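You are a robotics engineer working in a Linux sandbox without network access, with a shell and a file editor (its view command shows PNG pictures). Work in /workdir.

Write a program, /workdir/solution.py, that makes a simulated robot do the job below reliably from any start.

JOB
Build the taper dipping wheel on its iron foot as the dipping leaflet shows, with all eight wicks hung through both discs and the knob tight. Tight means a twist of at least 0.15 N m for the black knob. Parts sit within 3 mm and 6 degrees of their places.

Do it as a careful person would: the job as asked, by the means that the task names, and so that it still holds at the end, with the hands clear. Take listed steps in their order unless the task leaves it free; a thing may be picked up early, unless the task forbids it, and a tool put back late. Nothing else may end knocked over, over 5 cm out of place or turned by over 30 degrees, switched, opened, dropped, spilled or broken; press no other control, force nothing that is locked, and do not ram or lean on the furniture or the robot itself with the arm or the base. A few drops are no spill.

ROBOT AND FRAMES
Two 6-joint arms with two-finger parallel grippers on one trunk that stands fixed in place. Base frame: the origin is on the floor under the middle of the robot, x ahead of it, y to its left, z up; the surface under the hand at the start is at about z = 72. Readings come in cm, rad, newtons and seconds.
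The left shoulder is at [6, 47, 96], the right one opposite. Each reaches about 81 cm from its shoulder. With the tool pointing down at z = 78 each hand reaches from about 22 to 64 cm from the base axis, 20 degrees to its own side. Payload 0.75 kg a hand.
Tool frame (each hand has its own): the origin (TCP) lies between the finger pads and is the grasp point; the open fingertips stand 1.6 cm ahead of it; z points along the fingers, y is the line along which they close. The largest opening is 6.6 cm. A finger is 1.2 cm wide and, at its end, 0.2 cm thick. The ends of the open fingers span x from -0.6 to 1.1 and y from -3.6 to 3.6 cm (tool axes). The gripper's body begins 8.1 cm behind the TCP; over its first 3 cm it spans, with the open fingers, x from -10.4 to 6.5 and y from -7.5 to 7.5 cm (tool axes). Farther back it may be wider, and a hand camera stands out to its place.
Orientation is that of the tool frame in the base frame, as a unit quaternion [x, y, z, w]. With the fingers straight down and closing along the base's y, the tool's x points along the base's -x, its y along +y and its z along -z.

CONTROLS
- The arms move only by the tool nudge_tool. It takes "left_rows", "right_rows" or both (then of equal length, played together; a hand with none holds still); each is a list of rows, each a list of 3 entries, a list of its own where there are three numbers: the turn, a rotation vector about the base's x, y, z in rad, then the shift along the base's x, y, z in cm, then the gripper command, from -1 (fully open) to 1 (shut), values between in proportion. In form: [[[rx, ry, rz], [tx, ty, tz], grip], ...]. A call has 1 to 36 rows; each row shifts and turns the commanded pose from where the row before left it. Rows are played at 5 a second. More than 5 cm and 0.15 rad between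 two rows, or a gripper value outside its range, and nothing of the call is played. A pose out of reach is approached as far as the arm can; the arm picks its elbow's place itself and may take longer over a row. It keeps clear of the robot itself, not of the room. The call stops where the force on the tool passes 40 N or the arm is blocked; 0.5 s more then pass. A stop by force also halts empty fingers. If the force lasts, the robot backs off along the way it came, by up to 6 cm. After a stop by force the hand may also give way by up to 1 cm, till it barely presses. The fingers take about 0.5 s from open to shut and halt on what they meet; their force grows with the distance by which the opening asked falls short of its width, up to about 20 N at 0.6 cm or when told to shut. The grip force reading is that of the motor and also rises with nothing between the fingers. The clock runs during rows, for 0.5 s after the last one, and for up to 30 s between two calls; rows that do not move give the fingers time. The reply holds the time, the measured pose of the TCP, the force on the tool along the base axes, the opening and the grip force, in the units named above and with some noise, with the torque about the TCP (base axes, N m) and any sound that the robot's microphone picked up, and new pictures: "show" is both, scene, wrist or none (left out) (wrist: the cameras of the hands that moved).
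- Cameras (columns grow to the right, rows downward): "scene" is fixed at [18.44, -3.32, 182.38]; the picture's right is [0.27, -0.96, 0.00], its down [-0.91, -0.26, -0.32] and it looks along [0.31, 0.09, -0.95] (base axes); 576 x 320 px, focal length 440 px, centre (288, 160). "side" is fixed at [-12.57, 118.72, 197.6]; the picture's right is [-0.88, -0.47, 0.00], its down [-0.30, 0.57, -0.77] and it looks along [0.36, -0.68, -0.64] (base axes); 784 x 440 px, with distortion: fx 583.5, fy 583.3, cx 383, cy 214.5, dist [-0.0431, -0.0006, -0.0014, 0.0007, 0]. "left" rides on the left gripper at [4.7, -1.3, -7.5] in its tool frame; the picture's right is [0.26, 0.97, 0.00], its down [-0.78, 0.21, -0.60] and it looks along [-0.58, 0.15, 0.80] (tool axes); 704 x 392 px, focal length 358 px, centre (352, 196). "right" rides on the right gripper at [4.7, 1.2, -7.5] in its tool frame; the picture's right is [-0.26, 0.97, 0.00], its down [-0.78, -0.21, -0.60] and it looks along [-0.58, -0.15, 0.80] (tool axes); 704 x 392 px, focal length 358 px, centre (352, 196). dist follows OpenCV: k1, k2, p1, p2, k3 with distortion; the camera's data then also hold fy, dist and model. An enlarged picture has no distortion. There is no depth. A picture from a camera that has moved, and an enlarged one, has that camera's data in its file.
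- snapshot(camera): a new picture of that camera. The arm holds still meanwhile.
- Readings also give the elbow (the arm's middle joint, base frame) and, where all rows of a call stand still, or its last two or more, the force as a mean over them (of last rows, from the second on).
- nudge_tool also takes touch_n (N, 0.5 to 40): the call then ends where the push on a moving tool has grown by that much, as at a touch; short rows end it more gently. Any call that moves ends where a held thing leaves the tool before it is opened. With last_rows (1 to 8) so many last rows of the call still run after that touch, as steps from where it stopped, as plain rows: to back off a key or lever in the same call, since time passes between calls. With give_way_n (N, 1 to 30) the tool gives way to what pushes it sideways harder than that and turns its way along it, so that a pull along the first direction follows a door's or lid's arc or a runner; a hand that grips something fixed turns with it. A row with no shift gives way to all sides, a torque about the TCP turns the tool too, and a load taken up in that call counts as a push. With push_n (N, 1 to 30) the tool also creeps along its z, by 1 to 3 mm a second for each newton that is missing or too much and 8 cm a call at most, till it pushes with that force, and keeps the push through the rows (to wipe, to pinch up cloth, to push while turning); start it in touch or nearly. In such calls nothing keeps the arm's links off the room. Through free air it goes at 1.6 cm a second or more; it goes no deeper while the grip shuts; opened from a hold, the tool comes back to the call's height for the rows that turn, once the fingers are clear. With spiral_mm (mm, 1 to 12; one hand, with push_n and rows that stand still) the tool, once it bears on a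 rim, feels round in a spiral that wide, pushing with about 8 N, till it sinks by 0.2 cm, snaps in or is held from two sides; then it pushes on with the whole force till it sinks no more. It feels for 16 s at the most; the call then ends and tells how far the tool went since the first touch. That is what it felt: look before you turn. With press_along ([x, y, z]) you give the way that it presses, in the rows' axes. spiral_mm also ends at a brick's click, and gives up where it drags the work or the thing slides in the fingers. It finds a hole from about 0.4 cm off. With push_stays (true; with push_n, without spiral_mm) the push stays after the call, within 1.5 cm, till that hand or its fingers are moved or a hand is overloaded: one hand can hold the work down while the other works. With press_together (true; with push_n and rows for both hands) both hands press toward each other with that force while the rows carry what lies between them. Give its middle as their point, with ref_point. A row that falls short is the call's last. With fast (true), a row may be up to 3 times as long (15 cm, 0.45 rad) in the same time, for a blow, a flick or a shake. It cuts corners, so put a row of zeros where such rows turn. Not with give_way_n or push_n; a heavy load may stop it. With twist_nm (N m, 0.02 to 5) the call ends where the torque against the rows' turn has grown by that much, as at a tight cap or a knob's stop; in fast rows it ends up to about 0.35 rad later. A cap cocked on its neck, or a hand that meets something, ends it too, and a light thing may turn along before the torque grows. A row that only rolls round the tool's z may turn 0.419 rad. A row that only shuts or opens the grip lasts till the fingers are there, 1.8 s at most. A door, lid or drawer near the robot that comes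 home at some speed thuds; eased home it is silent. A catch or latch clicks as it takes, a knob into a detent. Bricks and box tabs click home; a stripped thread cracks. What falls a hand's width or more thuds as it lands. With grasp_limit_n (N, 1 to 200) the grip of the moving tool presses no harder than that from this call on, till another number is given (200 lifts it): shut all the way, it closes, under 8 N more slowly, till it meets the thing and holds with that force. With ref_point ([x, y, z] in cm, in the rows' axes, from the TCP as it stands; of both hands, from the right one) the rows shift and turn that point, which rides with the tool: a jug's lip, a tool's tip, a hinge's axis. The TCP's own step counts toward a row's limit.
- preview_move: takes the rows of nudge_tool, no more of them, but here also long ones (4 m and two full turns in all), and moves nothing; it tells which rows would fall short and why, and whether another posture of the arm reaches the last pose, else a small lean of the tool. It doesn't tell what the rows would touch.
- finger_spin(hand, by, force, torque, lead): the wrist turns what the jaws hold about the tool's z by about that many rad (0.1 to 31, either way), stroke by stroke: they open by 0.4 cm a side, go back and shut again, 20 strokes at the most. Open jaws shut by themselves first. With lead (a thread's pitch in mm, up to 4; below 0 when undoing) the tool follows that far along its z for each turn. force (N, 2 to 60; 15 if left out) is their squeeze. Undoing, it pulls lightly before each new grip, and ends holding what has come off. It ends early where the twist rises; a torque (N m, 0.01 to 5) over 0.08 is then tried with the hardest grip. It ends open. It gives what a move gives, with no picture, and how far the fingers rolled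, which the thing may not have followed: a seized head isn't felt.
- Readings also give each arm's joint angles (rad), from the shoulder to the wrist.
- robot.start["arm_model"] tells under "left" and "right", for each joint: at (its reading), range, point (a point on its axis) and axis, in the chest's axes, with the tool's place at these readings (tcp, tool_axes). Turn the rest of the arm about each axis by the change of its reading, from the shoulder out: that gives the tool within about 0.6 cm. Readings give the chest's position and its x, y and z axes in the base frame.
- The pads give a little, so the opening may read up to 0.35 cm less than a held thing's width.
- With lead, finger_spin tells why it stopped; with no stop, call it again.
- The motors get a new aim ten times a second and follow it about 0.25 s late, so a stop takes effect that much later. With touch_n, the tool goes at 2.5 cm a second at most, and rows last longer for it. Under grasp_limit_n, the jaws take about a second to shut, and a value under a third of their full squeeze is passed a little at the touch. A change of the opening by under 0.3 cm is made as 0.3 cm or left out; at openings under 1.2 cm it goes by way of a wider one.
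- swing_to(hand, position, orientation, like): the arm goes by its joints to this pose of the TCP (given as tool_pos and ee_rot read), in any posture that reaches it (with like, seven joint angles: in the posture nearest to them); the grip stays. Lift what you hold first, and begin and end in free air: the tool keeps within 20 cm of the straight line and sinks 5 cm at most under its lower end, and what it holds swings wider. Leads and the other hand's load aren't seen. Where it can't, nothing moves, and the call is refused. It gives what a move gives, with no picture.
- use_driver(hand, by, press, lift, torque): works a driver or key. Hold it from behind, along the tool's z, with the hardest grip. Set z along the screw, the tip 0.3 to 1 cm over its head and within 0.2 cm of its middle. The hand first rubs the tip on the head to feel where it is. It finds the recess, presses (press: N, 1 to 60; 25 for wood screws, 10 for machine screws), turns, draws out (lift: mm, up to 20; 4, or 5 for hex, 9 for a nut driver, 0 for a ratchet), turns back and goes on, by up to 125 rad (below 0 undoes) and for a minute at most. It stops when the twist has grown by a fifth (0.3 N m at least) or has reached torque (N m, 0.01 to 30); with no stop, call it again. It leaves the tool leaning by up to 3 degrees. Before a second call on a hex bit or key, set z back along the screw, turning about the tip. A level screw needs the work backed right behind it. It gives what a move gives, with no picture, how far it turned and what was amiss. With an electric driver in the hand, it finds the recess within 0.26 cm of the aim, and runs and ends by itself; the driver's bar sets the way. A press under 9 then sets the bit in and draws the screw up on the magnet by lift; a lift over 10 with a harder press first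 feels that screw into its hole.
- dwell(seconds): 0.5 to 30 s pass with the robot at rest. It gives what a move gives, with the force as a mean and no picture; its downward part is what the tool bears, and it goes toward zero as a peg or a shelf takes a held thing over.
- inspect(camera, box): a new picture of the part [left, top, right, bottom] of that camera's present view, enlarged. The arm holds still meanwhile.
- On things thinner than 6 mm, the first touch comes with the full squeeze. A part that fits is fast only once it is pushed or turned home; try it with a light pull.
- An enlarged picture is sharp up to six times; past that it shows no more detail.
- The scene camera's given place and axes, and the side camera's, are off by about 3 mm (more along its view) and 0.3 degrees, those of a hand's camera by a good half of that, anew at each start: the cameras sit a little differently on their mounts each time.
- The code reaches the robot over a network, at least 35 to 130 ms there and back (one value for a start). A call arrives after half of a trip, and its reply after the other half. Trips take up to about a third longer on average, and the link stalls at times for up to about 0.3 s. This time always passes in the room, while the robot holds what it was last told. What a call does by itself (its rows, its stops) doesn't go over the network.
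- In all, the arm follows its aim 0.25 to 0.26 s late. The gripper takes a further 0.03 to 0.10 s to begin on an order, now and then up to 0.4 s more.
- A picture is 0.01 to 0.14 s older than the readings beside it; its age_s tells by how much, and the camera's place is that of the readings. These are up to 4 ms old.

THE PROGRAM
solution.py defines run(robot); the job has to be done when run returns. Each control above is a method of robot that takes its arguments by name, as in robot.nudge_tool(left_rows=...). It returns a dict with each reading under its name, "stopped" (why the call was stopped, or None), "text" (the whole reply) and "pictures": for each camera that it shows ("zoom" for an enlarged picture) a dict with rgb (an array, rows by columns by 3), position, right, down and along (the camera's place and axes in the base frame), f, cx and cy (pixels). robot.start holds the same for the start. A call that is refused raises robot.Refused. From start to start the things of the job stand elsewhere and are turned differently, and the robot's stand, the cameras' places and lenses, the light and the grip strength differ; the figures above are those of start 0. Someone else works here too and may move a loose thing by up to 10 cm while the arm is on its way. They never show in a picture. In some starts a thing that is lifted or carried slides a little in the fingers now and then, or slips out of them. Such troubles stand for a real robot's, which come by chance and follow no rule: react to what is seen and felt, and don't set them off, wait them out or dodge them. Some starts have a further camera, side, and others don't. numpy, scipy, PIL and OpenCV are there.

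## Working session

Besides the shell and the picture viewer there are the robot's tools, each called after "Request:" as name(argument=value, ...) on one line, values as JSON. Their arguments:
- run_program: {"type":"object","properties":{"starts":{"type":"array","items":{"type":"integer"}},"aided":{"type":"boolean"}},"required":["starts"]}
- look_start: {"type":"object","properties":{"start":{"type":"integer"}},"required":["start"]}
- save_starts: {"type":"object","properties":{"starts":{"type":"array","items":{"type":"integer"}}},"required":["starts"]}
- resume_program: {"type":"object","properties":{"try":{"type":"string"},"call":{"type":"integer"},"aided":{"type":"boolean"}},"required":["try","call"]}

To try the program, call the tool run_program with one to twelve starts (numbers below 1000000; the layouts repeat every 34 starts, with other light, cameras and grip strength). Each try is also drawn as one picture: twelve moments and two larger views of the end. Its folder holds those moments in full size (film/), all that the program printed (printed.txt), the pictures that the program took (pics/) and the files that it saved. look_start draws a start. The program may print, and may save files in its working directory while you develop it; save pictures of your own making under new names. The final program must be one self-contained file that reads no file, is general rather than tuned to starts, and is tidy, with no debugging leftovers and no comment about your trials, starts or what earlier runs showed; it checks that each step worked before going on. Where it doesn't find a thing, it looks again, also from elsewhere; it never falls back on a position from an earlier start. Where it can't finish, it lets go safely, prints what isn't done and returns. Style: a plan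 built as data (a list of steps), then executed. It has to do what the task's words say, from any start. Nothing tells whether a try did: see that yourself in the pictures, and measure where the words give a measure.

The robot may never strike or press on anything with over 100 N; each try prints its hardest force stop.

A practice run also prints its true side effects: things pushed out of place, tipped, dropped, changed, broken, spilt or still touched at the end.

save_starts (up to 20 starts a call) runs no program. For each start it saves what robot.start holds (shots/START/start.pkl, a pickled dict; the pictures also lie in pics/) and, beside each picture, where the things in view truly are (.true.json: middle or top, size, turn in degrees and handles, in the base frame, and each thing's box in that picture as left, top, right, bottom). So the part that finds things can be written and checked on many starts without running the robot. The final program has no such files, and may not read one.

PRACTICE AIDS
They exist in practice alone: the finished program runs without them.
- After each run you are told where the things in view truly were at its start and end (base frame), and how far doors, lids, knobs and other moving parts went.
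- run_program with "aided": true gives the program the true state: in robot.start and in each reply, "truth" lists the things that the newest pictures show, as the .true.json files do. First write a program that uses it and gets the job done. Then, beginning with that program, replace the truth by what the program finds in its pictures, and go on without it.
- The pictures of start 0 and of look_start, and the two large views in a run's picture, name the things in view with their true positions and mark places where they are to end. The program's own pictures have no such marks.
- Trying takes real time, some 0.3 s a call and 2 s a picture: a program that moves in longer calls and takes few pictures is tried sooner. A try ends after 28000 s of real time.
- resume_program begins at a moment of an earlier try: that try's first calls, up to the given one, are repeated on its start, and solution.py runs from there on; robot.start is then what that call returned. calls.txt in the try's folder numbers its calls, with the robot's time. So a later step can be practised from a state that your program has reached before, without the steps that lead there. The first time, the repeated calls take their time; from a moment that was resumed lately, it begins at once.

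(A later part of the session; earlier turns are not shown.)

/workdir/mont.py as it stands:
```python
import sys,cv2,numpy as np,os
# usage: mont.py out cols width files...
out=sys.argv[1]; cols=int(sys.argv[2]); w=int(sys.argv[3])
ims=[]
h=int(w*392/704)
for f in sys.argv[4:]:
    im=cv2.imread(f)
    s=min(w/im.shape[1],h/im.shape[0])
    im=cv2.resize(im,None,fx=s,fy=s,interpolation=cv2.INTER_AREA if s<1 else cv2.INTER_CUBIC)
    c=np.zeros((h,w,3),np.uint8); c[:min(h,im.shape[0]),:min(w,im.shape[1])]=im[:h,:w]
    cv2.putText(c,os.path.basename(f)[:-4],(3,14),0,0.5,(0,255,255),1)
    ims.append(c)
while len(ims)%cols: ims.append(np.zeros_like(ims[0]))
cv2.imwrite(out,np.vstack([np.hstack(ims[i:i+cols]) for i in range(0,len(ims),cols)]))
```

```bash
cd /workdir && cat dev/hooks.py | head -150; grep -h -E "recognise.*sleeve|ends" runs/01[789]_start*/say.txt | cut -c1-200 | head -70
```

```text
# ---- DEV HOOKS
import pickle,time,os,sys,traceback
np.set_printoptions(precision=2,suppress=True,linewidth=200)
LOG=dict(calls=[],notes=[],states=[]); TRUTH={}; DEV=dict(shop=None,n=0,draw=True)
TN={'square post':'post','red guide disc':'red disc','blue wick disc':'blue disc','wooden sleeve':'sleeve','white keeper disc':'white keeper','weighted wick':'wick','black knob':'knob','iron foot':'foot','wick rack board':'rack'}
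def _strip(r):
    r=dict(r); r['pictures']={k:{a:b for a,b in v.items() if a!='rgb'} for k,v in r.get('pictures',{}).items()}; return r
def _truth(r):
    if r.get('truth'):
        T={}
        for t in r['truth']:
            if t['name'] in TN: T.setdefault(TN[t['name']],[]).append(t)
        TRUTH.clear(); TRUTH.update(T)
def note(*a):
    with open('say.txt','a') as f: print(*a,file=f)
def say(*a): note('[%d %.0fs]'%(DEV['n'],DEV.get('t',0)),*a)
def tell(*a): say(*a); print('[%d]'%DEV['n'],*a,flush=True)
DROPS=[]; TAKEN=[]
def which_start(robot):
    return min(range(20),key=lambda k:np.linalg.norm(np.subtract(*[r['left_tool_pos']+r['right_tool_pos'] for r in (robot.start,pickle.load(open('/workdir/shots/%d/start.pkl'%k,'rb')))])))
def inject(robot,kw):
    """DROPS: (name, nth of that name, moving call since the grip, row)"""
    for hand in DEV['shop'].hands:
        key=hand.side+'_rows'; p=hand.load
        if p and key in kw:
            if p not in TAKEN: TAKEN.append(p); p_calls[p]=0
            spec=next((d for d in DROPS if d[:3]==(p.name,[q for q in TAKEN if q.name==p.name].index(p)+1,p_calls[p])),None); p_calls[p]+=1
            if spec:
                DROPS.remove(spec); z=[0,0,0]; rows=kw[key][:spec[3]]+[[z,z,grip_for(p.kind.width+.6)]]*2+[[z,z,1.]]*3
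                r=dict(robot.nudge_tool(**{key:rows})); DEV['extra']=DEV.get('extra',0)+1
                for _ in range(2):
                    if r.get('stopped') or r[hand.side+'_grasp_force']<10: r=dict(robot.nudge_tool(**{key:[[z,z,1.]]*3})); LOG['calls'].append(('nudge_tool',{},_strip(r))); DEV['n']+=1
                r['stopped']='INJECTED drop of %s'%(spec,); return r
p_calls={}
class Spy:
    def __init__(s,robot): s.robot=robot; s.start=robot.start; s.Refused=robot.Refused; LOG['start']=_strip(robot.start); _truth(robot.start)
    def __getattr__(s,name):
        def f(**kw):
            r=(name=='nudge_tool' and inject(s.robot,kw)) or getattr(s.robot,name)(**kw); DEV['n']+=1; DEV['t']=r.get('t',DEV.get('t',0)); _truth(r)
            LOG['calls'].append((name,kw,_strip(r)))
            if r.get('stopped'): say('STOPPED',r['stopped'])
            if 'sound' in r['text'] or 'thud' in r['text'] or 'click' in r['text']: say('SOUND',[l for l in r['text'].splitlines() if 'sound' in l or 'thud' in l or 'click' in l])
            return r
        return f
def truth_err(p):
    if p.name not in TRUTH or p.pose is None: return None
    m=p.middle if p.name!='rack' else carry(p.pose,[0,0,5.42])
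    if p.name in('wick','knob'): m=carry(p.pose,[0,0,{'wick':5.25,'knob':1.5}[p.name]])
    t=min(TRUTH[p.name],key=lambda t:np.linalg.norm(m-t['centre']))
    return 'err %s yaw %.1f tilt %.1f/%s'%((m-t['centre']).round(2),wrap(yaw_of(p.pose)/DEG-t['yaw'],90),tilt_of(p.pose)/DEG,t.get('tilt'))
def overlay(view,bodies,others):
    im=np.clip(view.rgb,0,255).astype(np.uint8)[...,::-1].copy()
    for b in bodies:
        t=Trace(view,b,others)
        if len(t.rows)<4: continue
        t.search(0.05); w=t.match(0.015)[1]
        for (u,v),ww in zip(t.pixels,w): cv2.circle(im,(int(u*16),int(v*16)),10,(0,255,0) if ww>.3 else (255,0,255),-1,cv2.LINE_AA,4)
    return im
def dump_state(shop):
    _seats=lambda:RACK_SEATS+[s[-1] for s in PLAN if len(s)>2]
    d=dict(n=DEV['n'],cov=shop.belief.cov.copy(),scene=shop.scene.error.copy(),hands=[],parts=[])
    for h in shop.hands: d['hands'].append(dict(errors=h.errors.copy(),eye=h.eye.error.copy(),mount=h.eye.mount,grip=h.grip,q=h.q.copy(),reading=h.reading.copy(),opening=h.opening,load=shop.parts.index(h.load) if h.load else None,drive={k:np.copy(v) for k,v in vars(h.drive).items() if k!='linkage'}))
    for p in shop.parts: d['parts'].append({k:(np.copy(v) if isinstance(v,np.ndarray) else (_seats().index(v) if k in('seat','home') and v else v)) for k,v in vars(p).items() if k not in('shape','kind','holder','slot')})
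    return d
def load_state(shop,d,readings=False):
    shop.belief.cov=d['cov'].copy(); shop.scene.error=d['scene'].copy()
    for p,e in zip(shop.parts,d['parts']): vars(p).update(e); p.holder=None; p.seat=None if e.get('seat') is None else (RACK_SEATS+[s[-1] for s in PLAN if len(s)>2])[e['seat']]; p.home=None if e.get('home') is None else RACK_SEATS[e['home']]
    for h,e in zip(shop.hands,d['hands']):
        h.errors=e['errors'].copy(); h.eye.error=e['eye'].copy(); h.eye.mount=e['mount']; h.grip=e['grip']; vars(h.drive).update({k:np.copy(v) for k,v in e['drive'].items()})
        h.load=shop.parts[e['load']] if e['load'] is not None else None
        if h.load: h.load.holder=h
        if readings: h.q=e['q'].copy(); h.reading=e['reading'].copy(); h.opening=e['opening']
        h.correct(np.zeros(12))
_init=Shop.__init__
def _i(s,*a,**k): _init(s,*a,**k); DEV['shop']=s
Shop.__init__=_i
def shot(view,bodies,others):
    if DEV['draw']:
        DEV['k']=DEV.get('k',0)+1
        cv2.imwrite('v%04d_%03d.jpg'%(DEV['n'],DEV['k']),overlay(view,bodies,others),[1,85])
_study=Shop.study
def _s(s,eye,view,parts,*a,**k):
    parts=list(parts); before={p:p.pose.copy() for p in parts if p.pose is not None}
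    LOG['notes'].append(dict(kind='study',n=DEV['n'],eye=eye.name,parts=[s.parts.index(p) for p in parts],state=dump_state(s)))
    r=s.reach(eye,parts) if parts else 0
    t=time.process_time(); got=_study(s,eye,view,parts,*a,**k); others=s.blockers(eye)
    say('study',eye.name,'reach %.2f %.1fs'%(r,time.process_time()-t))
    for p in before:
        n=view.edges(p,others)[:,7].sum(); d=between(before[p],p.pose)
        if n>15 or p in got: note('      %-12s %s share %.2f n %3d moved %s %.1fdeg  %s'%(p.name,'ok ' if p in got else 'NO ',agreement(view,p,others,.03),n,d[3:].round(2),np.linalg.norm(d[:3])/DEG,truth_err(p) or ''))
    shot(view,list(before),others)
    return got
Shop.study=_s
_rec=Shop.recognise
def _r(s,eye,view,part,place,*a,**k):
    LOG['notes'].append(dict(kind='recognise',n=DEV['n'],eye=eye.name,parts=[s.parts.index(part)],place=place,state=dump_state(s)))
    DEV['trials']=[]; ok=_rec(s,eye,view,part,place,*a,**k)
    say('recognise',eye.name,part.name,place[:2],ok,DEV['trials'],truth_err(part) or '')
    shot(view,[part] if ok else [],s.blockers(eye)); return ok
Shop.recognise=_r
_trial=Shop.trial
def _t(s,*a,**k):
    f=_trial(s,*a,**k); DEV.setdefault('trials',[]).append('%s/%.0f'%(' '.join('%.2f'%v for v in f.shares),f.surprise)); return f
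Shop.trial=_t
def rel(s,part,seat,turn):
    m=inverse(s.place(seat,0,turn))@part.pose; return 'rel %s rot %s'%(m[:3,3].round(2),(between(np.eye(4),m)[:3]/DEG).round(1))
def spy(name,after):
    old=getattr(Shop,name)
    def f(s,*a,**k):
        r=old(s,*a,**k); after(s,r,*a,**k); return r
    setattr(Shop,name,f)
spy('choose',lambda s,w,part,seat,*a:say('WAY',part.name,w and '%s lean %.0f drop %.1f'%(w.hand.side,180-tilt_of(w.grasp)/DEG,w.drop)))
spy('take',lambda s,r,part,way:say('took',part.name,way.hand.opening))
spy('sight',lambda s,r,part,seat,way:say('sighted doubt %.3f'%s.doubt(part,s.named[seat.base]),rel(s,part,seat,way.turn)))
spy('line_up',lambda s,r,part,seat,way:say('lined up',rel(s,part,seat,way.turn)))
spy('glance',lambda s,r,part,seat:say('glance',part in r,len(r),'az %.0f'%(np.arctan2(*s.other(part.holder).eye.lens().pose[1::-1,2])/DEG),'offset',np.array(s.offset(part,seat))))
spy('slide',lambda s,r,part,seat,way,a,b:say('slide to %.2f'%b,r,rel(s,part,seat,way.turn),way.hand.force))
def _c(s,r,part,seat,way,*a): say('CONFIRMED',part.name,rel(s,part,seat,way.turn),truth_err(part) or ''); LOG['states'].append(dump_state(s))
spy('confirm',_c)
_track=Shop.track
def _tr(s,eye,view,part):
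    DEV['trials']=[]; p=part.pose; _track(s,eye,view,part)
    if len(DEV['trials'])>1: say('track',part.name,'TRACKED %s %.0fdeg'%(between(p,part.pose)[3:],np.linalg.norm(between(p,part.pose)[:3])/DEG) if part.pose is not p else 'kept',DEV['trials'],truth_err(part) or '')
Shop.track=_tr
_te=Shop.tell_ends
def _e(s,part):
    DEV['trials']=[]
    try: _te(s,part)
    finally: say('ends',DEV['trials'],truth_err(part) or '')
Shop.tell_ends=_e
_wind=Screwer.wind
def _w(s,seat,way,torques):
    k=len(torques); r=_wind(s,seat,way,torques); hand=way.hand
    say('wind',hand.side,'TIGHT' if r else '','lean %.0f'%(180-tilt_of(hand.tool)/DEG),np.array(torques[k:]),'w',hand.opening,[(t[0]['centre'],t[0]['yaw']) for t in (TRUTH.get('knob'),TRUTH.get('foot')) if t])
    return r
Screwer.wind=_w
_sees=Shop.sees
def _se(s,part,*a):
    r=_sees(s,part,*a)
    if part.name=='blue disc' and s.named['knob'].seat: say('TWIST',r,'%.1f'%(wrap(yaw_of(inverse(s.named['foot'].pose)@part.pose),np.pi/2)/DEG),[(n,TRUTH[n][0]['yaw']) for n in ('blue disc','post','knob','foot') if n in TRUTH])
    return r
Shop.sees=_se
_print=print
def print(*a,**k):
    if 'file' in k or k: return _print(*a,**k)
    say('PRINT',*a)
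    if a[0]=='stopped:' and not isinstance(a[1],Trouble): say(traceback.format_exc())
    if a[0]!='done:': _print('[%d]'%DEV['n'],*a)
def resumed(robot,run,n):
    log=pickle.load(open('/workdir/runs/%s/log.pkl'%run,'rb'))
[10 6s] recognise scene sleeve [ 62.39 -38.57] True ['0.74/2', '0.73/2', '0.48/5', '0.27/2'] err [0.13 1.13 0.05] yaw -6.5 tilt 90.1/90
[96 175s] recognise right sleeve [ 31.3  -19.72] True ['0.81/1', '0.81/2', '0.81/3', '0.77/2'] err [0.04 0.02 0.01] yaw -0.7 tilt 0.3/180
[201 383s] recognise right sleeve [36.19  0.33] True ['0.78/1', '0.78/1', '0.78/4', '0.78/4'] err [-0.07  0.1   0.05] yaw 2.1 tilt 0.3/180
[10 7s] recognise scene sleeve [ 41.89 -30.47] True ['0.78/2', '0.79/0', '0.79/2', '0.78/6'] err [-0.44  0.25 -0.4 ] yaw 0.2 tilt 0.3/0
[19 24s] recognise scene sleeve [ 57.09 -36.93] True ['0.85/0', '0.85/2', '0.84/1', '0.84/4'] err [-0.13  0.1  -0.27] yaw -0.6 tilt 0.5/0
[10 6s] recognise scene sleeve [55.11 40.8 ] False ['0.22/1', '0.36/0', '0.21/0', '0.17/1'] 
[11 6s] recognise scene sleeve [56.05 18.19] False ['0.33/1', '0.45/0', '0.42/0', '0.33/0'] 
[12 6s] recognise scene sleeve [ 58.17 -27.71] True ['0.85/0', '0.85/1', '0.85/3', '0.85/4'] err [-1.05 -0.31 -0.27] yaw -0.4 tilt 0.4/0
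[10 6s] recognise scene sleeve [ 62.39 -38.57] True ['0.73/2', '0.73/2', '0.47/5', '0.24/1'] err [0.13 1.13 0.05] yaw -6.6 tilt 90.1/90
[78 136s] ends ['0.75/7', '0.75/1', '0.70/0', '0.89/7', '0.66/4', '0.89/1'] err [-0.06 -0.05 -0.17] yaw -14.8 tilt 89.7/90
[95 175s] recognise right sleeve [ 31.33 -19.78] True ['0.93/1', '0.93/2', '0.93/3', '0.93/6'] err [ 0.01 -0.01 -0.02] yaw 0.2 tilt 0.2/0
[99 182s] ends ['0.95/0', '0.95/12', '0.95/12', '0.66/0', '0.65/2', '0.66/9'] err [ 0.01  0.02 -0.09] yaw 0.3 tilt 0.3/0
[10 7s] recognise scene sleeve [ 50.93 -29.86] True ['0.82/1', '0.82/0', '0.82/3', '0.82/4'] err [ 0.05  0.18 -0.39] yaw -0.6 tilt 0.2/0
[80 141s] ends ['0.84/0', '0.84/12', '0.83/12', '0.54/3', '0.58/3', '0.59/3'] err [ 0.12 -0.18  0.05] yaw -0.6 tilt 0.4/0
[10 7s] recognise scene sleeve [ 41.38 -28.78] True ['0.87/0', '0.87/1', '0.87/2', '0.87/6'] err [ 0.45  0.29 -0.28] yaw 0.3 tilt 0.2/0
[92 158s] ends ['0.80/0', '0.80/12', '0.80/12', '0.52/3', '0.54/3', '0.53/2'] err [-0.02 -0.   -0.09] yaw -0.3 tilt 0.6/0
[10 7s] recognise scene sleeve [ 41.89 -30.47] True ['0.78/2', '0.78/0', '0.78/2', '0.78/6'] err [-0.44  0.21 -0.4 ] yaw 0.5 tilt 0.3/0
[76 140s] ends ['0.86/0', '0.86/12', '0.86/12', '0.57/3', '0.61/3', '0.59/2'] err [ 0.4  -0.16 -0.24] yaw 0.1 tilt 0.1/0
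[10 7s] recognise scene sleeve [ 51.63 -32.63] True ['0.89/0', '0.89/2', '0.89/2', '0.89/6'] err [-0.09  0.03 -0.14] yaw 0.3 tilt 0.4/0
[93 165s] ends ['0.86/0', '0.86/12', '0.86/12', '0.55/3', '0.59/2', '0.59/2'] err [-0.18  0.08 -0.04] yaw -0.4 tilt 0.1/0
[21 28s] recognise scene sleeve [55.89 41.22] False ['0.13/1', '0.24/0', '0.20/0', '0.26/0'] 
[22 28s] recognise scene sleeve [ 65.   -25.79] False ['0.24/0', '0.10/1', '0.12/1', '0.13/0'] 
[25 30s] recognise left sleeve [54.19 -9.55] False ['0.17/0', '0.07/0', '0.07/4', '0.10/4'] 
[29 37s] recognise right sleeve [52.35 20.73] False ['0.09/0', '0.05/0', '0.20/1', '0.11/3'] 
[30 37s] recognise right sleeve [41.04 23.1 ] False ['0.20/31', '0.18/20', '0.21/34', '0.14/16'] 
[35 43s] recognise left sleeve [53.88 35.41] False ['0.20/0', '0.03/0', '0.22/0', '0.20/0'] 
[38 46s] recognise right sleeve [ 62.82 -37.58] True ['0.90/0', '0.90/1', '0.90/3', '0.90/5'] err [ 1.1   0.14 -0.11] yaw 0.4 tilt 0.2/0
[123 202s] ends ['0.89/0', '0.89/12', '0.89/12', '0.60/1', '0.61/3', '0.60/3'] err [ 1.14  0.1  -0.09] yaw 0.4 tilt 0.3/0
[10 7s] recognise scene sleeve [ 40.12 -29.85] True ['0.84/0', '0.84/1', '0.84/2', '0.83/6'] err [-0.04  0.21 -0.3 ] yaw 0.1 tilt 0.2/0
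[75 140s] ends ['0.88/0', '0.88/12', '0.88/12', '0.54/3', '0.60/3', '0.62/3'] err [-0.14  0.06  0.08] yaw 0.2 tilt 0.7/0
[10 6s] recognise scene sleeve [ 58.15 -27.6 ] True ['0.82/0', '0.82/1', '0.82/3', '0.81/4'] err [-1.03 -0.3  -0.31] yaw -0.1 tilt 0.5/0
[76 128s] ends ['0.87/0', '0.87/12', '0.86/12', '0.54/3', '0.61/3', '0.60/3'] err [-0.47 -0.04  0.02] yaw 0.0 tilt 0.2/0
[19 24s] recognise scene sleeve [51.97 19.31] False ['0.24/0', '0.42/0', '0.26/0', '0.37/0'] 
[20 24s] recognise scene sleeve [55.44 47.85] True ['0.91/0', '0.91/1', '0.90/1', '0.00/0'] err [ 2.74 85.1  -1.2 ] yaw 17.0 tilt 90.0/0
[41 54s] recognise left sleeve [ 45.7  -12.78] False ['0.14/0', '0.09/1', '0.08/2', '0.15/0'] 
[45 61s] recognise right sleeve [47.48 23.43] False ['0.27/0', '0.19/1', '0.23/0', '0.14/0'] 
[46 61s] recognise right sleeve [42.2  18.35] False ['0.24/2', '0.21/0', '0.12/0', '0.10/0'] 
[53 70s] recognise right sleeve [ 52.65 -38.14] True ['0.77/1', '0.77/2', '0.77/3', '0.77/8'] err [ 0.06  0.38 -0.02] yaw 0.1 tilt 0.1/0
[114 197s] ends ['0.77/0', '0.78/12', '0.78/12', '0.52/4', '0.53/3', '0.52/16'] err [0.05 0.29 0.1 ] yaw -0.1 tilt 0.2/0
[129 226s] recognise right sleeve [ 54.63 -39.29] True ['0.69/1', '0.69/2', '0.28/3', '0.53/4'] err [0.1  0.26 0.02] yaw 0.3 tilt 89.2/90
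[133 231s] ends ['0.74/1', '0.70/3', '0.70/4', '0.85/1', '0.85/13', '0.85/12'] err [0.06 0.26 0.11] yaw 0.2 tilt 89.6/90
[154 269s] recognise right sleeve [ 37.46 -51.25] True ['0.66/0', '0.11/0', '0.18/0', '0.15/0'] err [  7.74 -34.28  -0.69] yaw 45.0 tilt 90.4/0
[159 278s] recognise right sleeve [ 29.24 -17.51] True ['0.87/1', '0.87/3', '0.87/3', '0.87/7'] err [-0.07  0.2  -0.06] yaw 0.5 tilt 0.0/0
[163 285s] ends ['0.90/0', '0.90/12', '0.91/12', '0.60/3', '0.60/13', '0.64/3'] err [-0.06  0.18 -0.01] yaw 0.4 tilt 0.1/0
[9 6s] recognise scene sleeve [50.68 21.31] False ['0.06/0', '0.05/0', '0.14/2', '0.12/0'] 
[10 6s] recognise scene sleeve [ 40.67 -29.54] True ['0.86/1', '0.86/1', '0.86/4', '0.65/1'] err [ 0.29 -0.18 -0.12] yaw 0.2 tilt 0.2/0
[101 179s] ends ['0.83/0', '0.83/12', '0.83/12', '0.57/2', '0.56/2', '0.57/3'] err [ 0.35 -0.04 -0.02] yaw 0.5 tilt 0.3/0
[10 6s] recognise scene sleeve [61.98 33.49] False ['0.00/0', '0.00/0', '0.04/0', '0.00/0'] 
[11 6s] recognise scene sleeve [ 54.4  -38.03] True ['0.94/0', '0.94/1', '0.94/3', '0.94/4'] err [-0.03  0.07 -0.27] yaw 0.3 tilt 0.2/0
[78 134s] ends ['0.81/0', '0.81/12', '0.81/12', '0.56/2', '0.56/2', '0.56/2'] err [-0.51 -0.22 -0.05] yaw 0.2 tilt 0.2/0
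[93 161s] recognise right sleeve [ 70.03 -21.05] False ['0.22/3', '0.16/5', '0.21/3', '0.23/5'] 
[98 166s] recognise right sleeve [ 73.37 -20.98] False ['0.26/3', '0.19/3', '0.19/1', '0.20/1'] 
[103 172s] recognise right sleeve [ 72.49 -21.44] True ['0.59/0', '0.14/1', '0.16/4', '0.12/0'] err [24.29 49.04 72.28] yaw -26.1 tilt 90.3/90
[107 178s] ends ['0.82/1', '0.15/0', '0.82/1', '0.82/1', '0.82/1', '0.83/1'] err [24.64 49.5  72.41] yaw 34.2 tilt 90.6/90
[115 201s] recognise right sleeve [ 68.89 -50.98] False ['0.37/0', '0.49/2', '0.54/1', '0.29/7'] 
[116 201s] recognise right sleeve [ 79.04 -51.48] False ['0.26/1', '0.29/2', '0.10/0', '0.10/0'] 
[117 201s] recognise right sleeve [ 74.74 -51.34] False ['0.28/0', '0.26/1', '0.11/0', '0.27/2'] 
[120 204s] recognise right sleeve [ 73.78 -21.06] False ['0.25/10', '0.19/4', '0.20/0', '0.10/0'] 
[123 207s] recognise left sleeve [54.32 -9.3 ] False ['0.11/2', '0.08/0', '0.36/0', '0.10/1'] 
[129 218s] recognise right sleeve [ 70.52 -21.54] False ['0.23/2', '0.07/0', '0.21/8', '0.19/9'] 
[130 218s] recognise right sleeve [ 45.63 -51.65] False ['0.28/2', '0.28/3', '0.30/3', '0.20/6'] 
[135 224s] recognise left sleeve [43.26 -9.34] False ['0.02/0', '0.03/3', '0.05/0', '0.05/1'] 
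[139 231s] recognise right sleeve [47.51 23.24] False ['0.13/0', '0.12/5', '0.23/1', '0.09/0'] 
[140 231s] recognise right sleeve [47.88 17.81] False ['0.29/0', '0.31/4', '0.12/1', '0.07/1'] 
[141 231s] recognise right sleeve [ 24.88 -10.32] False ['0.28/3', '0.28/3', '0.74/55', '0.18/1'] 
[148 242s] recognise left sleeve [42.81 -9.64] False ['0.02/1', '0.03/0', '0.12/2', '0.02/1'] 
[152 250s] recognise right sleeve [38.32 17.91] False ['0.27/13', '0.20/15', '0.28/9', '0.21/1'] 
[161 262s] recognise left sleeve [35.43 27.63] False ['0.07/7', '0.08/2', '0.08/1', '0.18/0'] 
[164 266s] recognise left sleeve [48.14 37.33] False ['0.09/0', '0.08/0', '0.09/1', '0.13/3'] 
[171 276s] recognise right sleeve [ 77.6  -51.17] False ['0.37/1', '0.39/2', '0.40/1', '0.13/0'] 
```

```bash
cd /workdir && cat src/a_geom.py src/b_shape.py src/f_belief.py
```

```text
"""Builds the taper dipping wheel with two camera-guided arms.  Units: cm, rad, N."""
import functools
import itertools
from dataclasses import dataclass, replace

import cv2
import numpy as np
from scipy.linalg import block_diag
from scipy.spatial import ConvexHull
from scipy.spatial.transform import Rotation

DEG = np.pi / 180
UP = np.array([0.0, 0.0, 1.0])


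# ---------------------------------------------------------------- rigid motions

def pose(rotation=None, place=None):
    m = np.eye(4)
    if rotation is not None:
        m[:3, :3] = rotation
    if place is not None:
        m[:3, 3] = place
    return m


def shift(x=0.0, y=0.0, z=0.0):
    return pose(place=(x, y, z))


def turn_y(angle):
    c, s = np.cos(angle), np.sin(angle)
    return np.array([[c, 0, s, 0], [0, 1, 0, 0], [-s, 0, c, 0], [0, 0, 0, 1.0]])


def turn_z(angle):
    c, s = np.cos(angle), np.sin(angle)
    return np.array([[c, -s, 0, 0], [s, c, 0, 0], [0, 0, 1, 0], [0, 0, 0, 1.0]])


def inverse(m):
    return pose(m[:3, :3].T, -m[:3, :3].T @ m[:3, 3])


def carry(m, points):
    return np.asarray(points) @ m[:3, :3].T + m[:3, 3]


def nudged(m, twist):
    """The pose turned about its own origin and shifted; the twist is in base axes."""
    rotation = cv2.Rodrigues(np.array(twist[:3], float))[0]
    return pose(rotation @ m[:3, :3], m[:3, 3] + twist[3:])


def between(a, b):
    """The twist that nudges pose a to pose b."""
    return np.r_[Rotation.from_matrix(b[:3, :3] @ a[:3, :3].T).as_rotvec(), b[:3, 3] - a[:3, 3]]


def unit(v):
    return v / (np.linalg.norm(v, axis=-1, keepdims=True) + 1e-12)


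def wrap(angle, period=2 * np.pi):
    return (angle + period / 2) % period - period / 2


def yaw_of(m):
    return np.arctan2(m[1, 0] - m[0, 1], m[0, 0] + m[1, 1])


def tilt_of(m):
    return np.arccos(np.clip(m[2, 2], -1, 1))


def spread(turn, place):
    """A covariance of a twist; each argument is one deviation or three."""
    return np.diag(np.r_[np.broadcast_to(turn, 3), np.broadcast_to(place, 3)] ** 2)


def both(m):
    """Carries a twist from a pose's own axes to the base axes."""
    return np.kron(np.eye(2), m[:3, :3])


def raised(m, height):
    return shift(z=height) @ m


# ---------------------------------------------------------------- solids and shapes

FINE_STEP = 0.18


class Block:
    """A convex solid, given by its corners."""

    def __init__(self, corners):
        self.corners = np.asarray(corners, float)
        self.planes = np.unique(ConvexHull(self.corners).equations.round(6), axis=0)

    def skin(self, step):
        """Points along the solid's edges and diagonals."""
        faces = ConvexHull(self.corners).simplices
        pairs = {tuple(sorted((f[k - 1], f[k]))) for f in faces for k in range(3)}
        return np.vstack([np.linspace(a, b, int(np.linalg.norm(b - a) / step) + 2)
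                          for a, b in self.corners[list(pairs)]])

    def distance(self, points):
        return (points @ self.planes[:, :3].T + self.planes[:, 3]).max(-1)

    def hides(self, eye, points, grow):
        height = self.planes[:, :3] @ eye + self.planes[:, 3] - grow
        rate = (points - eye) @ self.planes[:, :3].T
        reach = -height / np.where(np.abs(rate) < 1e-9, 1e-9, rate)
        enter = np.where(rate < 0, reach, 0).max(1)
        leave = np.where(rate >= 0, reach, 1).min(1)
        return np.maximum(enter, 0) < np.minimum(leave, 1)


def box(x, y, z):
    return Block(list(itertools.product(x, y, z)))


class Drum:
    """A solid cylinder about the z axis."""

    def __init__(self, radius, low, high):
        self.radius, self.low, self.high = radius, low, high
        self.corners = self.skin(max(high - low, radius / 2))

    def skin(self, step):
        angles = np.linspace(0, 2 * np.pi, max(6, int(2 * np.pi * self.radius / min(step, self.radius / 2))), endpoint=False)
        levels = np.linspace(self.low, self.high, int((self.high - self.low) / step) + 2)
        return np.array([[self.radius * np.cos(a), self.radius * np.sin(a), z] for a in angles for z in levels])

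    def distance(self, points):
        out = np.hypot(points[..., 0], points[..., 1]) - self.radius
        over = np.maximum(self.low - points[..., 2], points[..., 2] - self.high)
        return np.where((out > 0) & (over > 0), np.hypot(out, over), np.maximum(out, over))

    def hides(self, eye, points, grow):
        ray = points - eye
        a = ray[:, 0] ** 2 + ray[:, 1] ** 2 + 1e-12
        b = ray[:, :2] @ eye[:2]
        gap = b * b - a * (eye[:2] @ eye[:2] - (self.radius + grow) ** 2)
        root = np.sqrt(np.maximum(gap, 0))
        rise = np.where(np.abs(ray[:, 2]) < 1e-9, 1e-9, ray[:, 2])
        low, high = (self.low - grow - eye[2]) / rise, (self.high + grow - eye[2]) / rise
        enter = np.maximum(np.maximum((-b - root) / a, np.minimum(low, high)), 0)
        leave = np.minimum(np.minimum((-b + root) / a, np.maximum(low, high)), 1)
        return (gap > 0) & (enter < leave)


class Shape:
    """The edges that a thing shows in a picture, and the solids that it fills.

    An edge that lies in a recess has a `mouth`: the height at which its visibility is judged.
    An edge's `worth` tells how surely it shows; a `fine` one counts only in a close view.
    The true edges may waver round these by the shape's `slack`.
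    """

    def __init__(self, *solids, slack=0.0):
        self.solids, self.slack = list(solids), slack
        self.rings, self.lines, self.flanks, self.shoulders = [], [], [], []
        self.cache = {}

    def corners(self):
        return np.vstack([solid.corners for solid in self.solids])

    def skin(self):
        return np.unique(np.vstack([s.skin(np.clip(np.ptp(s.corners, axis=0).min() / 2, 0.8, 2.0))
                                    for s in self.solids]).round(2), axis=0)

    def ball(self):
        """The middle and the radius of a ball round the solids."""
        middle = (self.corners.min(0) + self.corners.max(0)) / 2
        return middle, np.linalg.norm(self.corners - middle, axis=1).max()

    def distance(self, points):
        return np.min([solid.distance(points) for solid in self.solids], axis=0)

    def ring(self, radius, z, centre=(0, 0), mouth=None, worth=1.0, fine=False):
        self.rings.append((radius, z, centre, z if mouth is None else mouth, worth, fine))

    def line(self, a, b, mouth=None, worth=1.0, fine=False):
        self.lines.append((np.array(a, float), np.array(b, float), mouth, worth, fine))

    def outline(self, x, y, z, **more):
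        corners = [(x[0], y[0], z), (x[1], y[0], z), (x[1], y[1], z), (x[0], y[1], z)]
        for k in range(4):
            self.line(corners[k - 1], corners[k], **more)

    def square(self, half, z, **more):
        self.outline((-half, half), (-half, half), z, **more)

    def uprights(self, x, y, z, **more):
        for a, b in itertools.product(x, y):
            self.line((a, b, z[0]), (a, b, z[1]), **more)

    def flank(self, radius, low, high, radius_high=None, worth=1.0):
        self.flanks.append((radius, low, radius if radius_high is None else radius_high, high, worth))

    def shoulder(self, radius, top, rounding, worth=1.0):
        self.shoulders.append((radius - rounding, top - rounding, rounding, worth))

    def fixed_edges(self, step):
        if step not in self.cache:
            rows = [np.zeros((0, 8))]
            for radius, z, centre, mouth, worth, fine in self.rings:
                if fine and step > FINE_STEP:
                    continue
                a = np.linspace(0, 2 * np.pi, max(8, int(2 * np.pi * radius / step)), endpoint=False)
                c, s, one = np.cos(a), np.sin(a), np.ones_like(a)
                rows.append(np.c_[centre[0] + radius * c, centre[1] + radius * s, z * one,
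                                  -s, c, 0 * one, mouth * one, worth * one])
            rows += [self.along(a, b, step, mouth, worth) for a, b, mouth, worth, fine in self.lines
                     if not fine or step <= FINE_STEP]
            self.cache[step] = np.vstack(rows)
        return self.cache[step]

    @staticmethod
    def along(a, b, step, mouth, worth):
        count = max(2, int(np.linalg.norm(b - a) / step))
        points = a + np.outer((np.arange(count) + 1) / (count + 1), b - a)
        one = np.ones(count)
        return np.c_[points, np.outer(one, unit(b - a)),
                     points[:, 2] if mouth is None else mouth * one, worth * one]

    def edges(self, eye, step):
        """Rows of point, tangent, mouth and worth of the edges that face an eye in the shape's frame."""
        rows = [self.fixed_edges(step)]
        bearing, far = np.arctan2(eye[1], eye[0]), np.hypot(eye[0], eye[1]) + 1e-9
        for r0, z0, r1, z1, worth in self.flanks:
            cosine = (r0 + (r1 - r0) * (eye[2] - z0) / (z1 - z0)) / far
            if abs(cosine) < 0.9:
                for a in (bearing + np.arccos(cosine), bearing - np.arccos(cosine)):
                    c, s = np.cos(a), np.sin(a)
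                    rows.append(self.along(np.array([r0 * c, r0 * s, z0]), np.array([r1 * c, r1 * s, z1]),
                                           step, None, worth))
        for radius, z, rounding, worth in self.shoulders:
            a = np.linspace(0, 2 * np.pi, max(8, int(2 * np.pi * radius / step)), endpoint=False)
            out = np.c_[np.cos(a), np.sin(a), 0 * a]
            core, tangent = radius * out + z * UP, np.cross(UP, out)
            normal = unit(np.cross(tangent, core - eye))
            normal *= np.sign(((out + UP) * normal).sum(1))[:, None]
            points = core + rounding * normal
            skyline = (normal[:, 2] > 0) & ((normal * out).sum(1) > 0)
            rows.append(np.c_[points, tangent, points[:, 2], worth + 0 * a][skyline])
        rows = np.vstack(rows)
        probes = rows[:, [0, 1, 6]]
        seen = (rows[:, 6] - rows[:, 2]) * (eye[2] - rows[:, 6]) >= 0
        for solid in self.solids:
            seen &= ~solid.hides(eye, probes, -0.02)
        return rows[seen]


# ---------------------------------------------------------------- what is believed

class Trouble(Exception):
    """A step did not go as it should."""


class Belief:
    """One joint covariance of the errors of arms and cameras and of the parts' poses."""

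    def __init__(self):
        self.cov, self.members = np.zeros((0, 0)), []

    def enrol(self, member, cov):
        member.slot = slice(len(self.cov), len(self.cov) + len(cov))
        self.cov = block_diag(self.cov, cov)
        self.members.append(member)

    def reset(self, member, cov):
        self.cov[member.slot] = self.cov[:, member.slot] = 0
        self.loosen(member, cov)

    def loosen(self, member, cov):
        self.cov[member.slot, member.slot] += cov

    def tie(self, part, base, relative, play):
        """Sets a part on a base, so that it shares the base's doubts and has some play of its own."""
        part.pose = base.pose @ relative
        lever = np.block([[np.eye(3), np.zeros((3, 3))], [np.cross(relative[:3, 3], np.eye(3)), np.eye(3)]])
        rows = self.rows([(base, both(relative).T @ lever)])
        self.cov[part.slot] = rows @ self.cov
        self.cov[:, part.slot] = self.cov @ rows.T
        self.loosen(part, play)

    def rows(self, links):
        rows = np.zeros((6, len(self.cov)))
        for member, block in links:
            rows[:, member.slot] = block
        return rows

    def learn(self, rows, prior, twists, left):
        """Takes in a fit that found these twists and narrowed their covariance from `prior` to `left`."""
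        gain = np.linalg.solve(prior, rows @ self.cov).T
        self.cov -= gain @ (prior - left) @ gain.T
        self.cov = (self.cov + self.cov.T) / 2
        change = gain @ twists
        for member in self.members:
            member.correct(change[member.slot])


class Part(Body):
    """A thing of the job.  Its pose is None till it is found; it lies loose, sits in a seat or rides on a tool."""

    def __init__(self, name, kind):
        super().__init__(kind.shape, None)
        self.name, self.kind = name, kind
        self.holder = self.grip = self.seat = self.home = None
        self.turn, self.proud, self.lift = 0.0, 0.0, LIFT

    def links(self):
        return [(self, both(self.pose))] + (self.holder.links(self.pose[:3, 3]) if self.holder else [])

    def correct(self, twist):
        step = nudged(np.eye(4), twist)
        if self.holder:
            self.grip = self.grip @ step
            self.follow()
        elif self.pose is not None:
            self.pose = self.pose @ step

    def follow(self):
        self.pose = self.holder.tool @ self.grip


class Eye:
    """A camera, fixed or on a hand, with the error of its mount."""

    def __init__(self, name, picture, hand=None):
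        self.name, self.hand, self.error = name, hand, np.zeros(6)
        self.f, self.centre, self.size = picture["f"], (picture["cx"], picture["cy"]), picture["rgb"].shape[1::-1]
        self.mount = inverse(self.carrier()) @ self.given(picture)

    @staticmethod
    def given(picture):
        u, _, v = np.linalg.svd(np.array([picture["right"], picture["down"], picture["along"]]).T)
        return pose(u @ v, picture["position"])

    def carrier(self):
        return self.hand.reading if self.hand else np.eye(4)

    def correct(self, change):
        self.error += change

    def links(self, lens):
        if self.hand:
            return [(self, both(self.hand.tool))] + self.hand.links(lens.eye)
        return [(self, np.eye(6))]

    def placed(self, mount, tool=None):
        """The camera's true pose and its screens."""
        mount = nudged(mount, self.error)
        if not self.hand:
            return mount, []
        fingers = Shape(*self.hand.shape(self.hand.opening if tool is None else OPEN).solids[:2])
        return (self.hand.tool if tool is None else tool) @ mount, [Body(fingers, inverse(mount), 0.12)]

    def lens(self, tool=None):
        camera_pose, screens = self.placed(self.mount, tool)
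        return Lens(camera_pose, self.f, self.centre, self.size, screens)

    def view(self, picture):
        return View(picture, *self.placed(inverse(self.carrier()) @ self.given(picture)))

    def looking(self, point, distance, elevation, azimuth):
        """The tool's pose at which the camera, level, sees a point between the open fingers."""
        along = np.array([np.cos(elevation) * np.cos(azimuth), np.cos(elevation) * np.sin(azimuth), -np.sin(elevation)])
        right = np.array([-np.sin(azimuth), np.cos(azimuth), 0])
        camera = pose(np.array([right, np.cross(along, right), along]).T, point - distance * along)
        return nudged(camera, np.r_[0.12 * right, 0, 0, 0]) @ inverse(self.mount)
```

```bash
cd /workdir && ls runs/019_start4/ | grep -E "v01(0[0-9])" ; sed -n '/^\[98 /,/^\[115 /p' runs/019_start4/say.txt | cut -c1-200; python3 mont.py /tmp/m.png 2 700 $(ls runs/019_start4/v010[3-7]*.jpg)
```

```text
v0100_037.jpg
v0102_038.jpg
v0103_039.jpg
v0105_040.jpg
[98 166s] recognise right sleeve [ 73.37 -20.98] False ['0.26/3', '0.19/3', '0.19/1', '0.20/1'] 
[100 170s] study right reach 1.09 0.1s
      blue disc    ok  share 0.76 n 142 moved [-0.01  0.    0.  ] 0.0deg  err [-0.3  -0.05 -0.01] yaw -0.7 tilt 0.4/0
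      white keeper ok  share 0.52 n  67 moved [-0.01 -0.01  0.  ] 0.1deg  err [-0.44 -0.16  0.15] yaw -0.7 tilt 0.4/0
[102 172s] study right reach 1.05 0.1s
      blue disc    ok  share 0.86 n  47 moved [-0.01 -0.01  0.01] 0.0deg  err [-0.3  -0.06  0.  ] yaw -0.7 tilt 0.3/0
      white keeper ok  share 0.68 n  48 moved [ 0.01 -0.02  0.  ] 0.0deg  err [-0.43 -0.18  0.16] yaw -0.8 tilt 0.5/0
[103 172s] recognise right sleeve [ 72.49 -21.44] True ['0.59/0', '0.14/1', '0.16/4', '0.12/0'] err [24.29 49.04 72.28] yaw -26.1 tilt 90.3/90
[105 176s] study right reach 1.50 0.1s
      sleeve       ok  share 0.72 n  63 moved [ 0.27  0.26 -0.14] 0.8deg  err [24.56 49.3  72.16] yaw -26.9 tilt 89.9/90
[107 178s] ends ['0.82/1', '0.15/0', '0.82/1', '0.82/1', '0.82/1', '0.83/1'] err [24.64 49.5  72.41] yaw 34.2 tilt 90.6/90
[108 178s] WAY sleeve right lean 28 drop 0.0
[108 178s] WAY sleeve None
[108 178s] WAY sleeve left lean 28 drop 0.0
[108 178s] WAY sleeve None
[108 178s] WAY sleeve right lean 28 drop 0.0
[108 178s] WAY sleeve None
[108 178s] WAY sleeve left lean 28 drop 0.0
[108 178s] WAY sleeve None
[108 178s] WAY sleeve right lean 90 drop 0.0
[108 178s] WAY sleeve None
[108 178s] WAY sleeve right lean 75 drop 0.0
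[108 178s] WAY sleeve None
[108 178s] WAY sleeve right lean 60 drop 0.0
[108 178s] WAY sleeve None
[108 178s] WAY sleeve right lean 58 drop 0.0
[108 178s] WAY sleeve None
[108 178s] WAY sleeve right lean 75 drop 0.0
[108 178s] WAY sleeve None
[108 178s] WAY sleeve right lean 90 drop 0.0
[108 178s] WAY sleeve None
[108 178s] WAY sleeve right lean 75 drop 0.0
[108 178s] WAY sleeve None
[108 178s] WAY sleeve right lean 66 drop 0.0
[108 178s] WAY sleeve None
[108 178s] WAY sleeve right lean 60 drop 0.0
[108 178s] WAY sleeve None
[108 178s] WAY sleeve right lean 75 drop 0.0
[108 178s] WAY sleeve None
[108 178s] WAY sleeve right lean 60 drop 0.0
[108 178s] WAY sleeve None
[108 178s] WAY sleeve right lean 75 drop 0.0
[108 178s] WAY sleeve None
[108 178s] PRINT sleeve: no grip takes the sleeve to its seat
[112 198s] study right reach 0.40 0.1s
      foot         ok  share 0.83 n  78 moved [ 0.   -0.01  0.  ] 0.0deg  err [-0.14 -0.16  0.  ] yaw -0.2 tilt 0.1/0
      post         NO  share 0.91 n  16 moved [-0.03 -0.03 -0.02] 0.5deg  err [-0.2  -0.22 -0.09] yaw -0.1 tilt 0.4/0
      red disc     ok  share 0.87 n 386 moved [-0.07 -0.07 -0.04] 0.4deg  err [-0.11 -0.23 -0.06] yaw 0.0 tilt 0.2/0
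[114 201s] study right reach 0.90 0.1s
      leaflet      ok  share 0.80 n  50 moved [-0.03 -0.03  0.01] 0.0deg  
      white keeper ok  share 0.86 n  89 moved [ 0.01  0.   -0.  ] 0.0deg  err [-0.44 -0.2   0.16] yaw -0.8 tilt 0.5/0
[115 201s] recognise right sleeve [ 68.89 -50.98] False ['0.37/0', '0.49/2', '0.54/1', '0.29/7'] 
```

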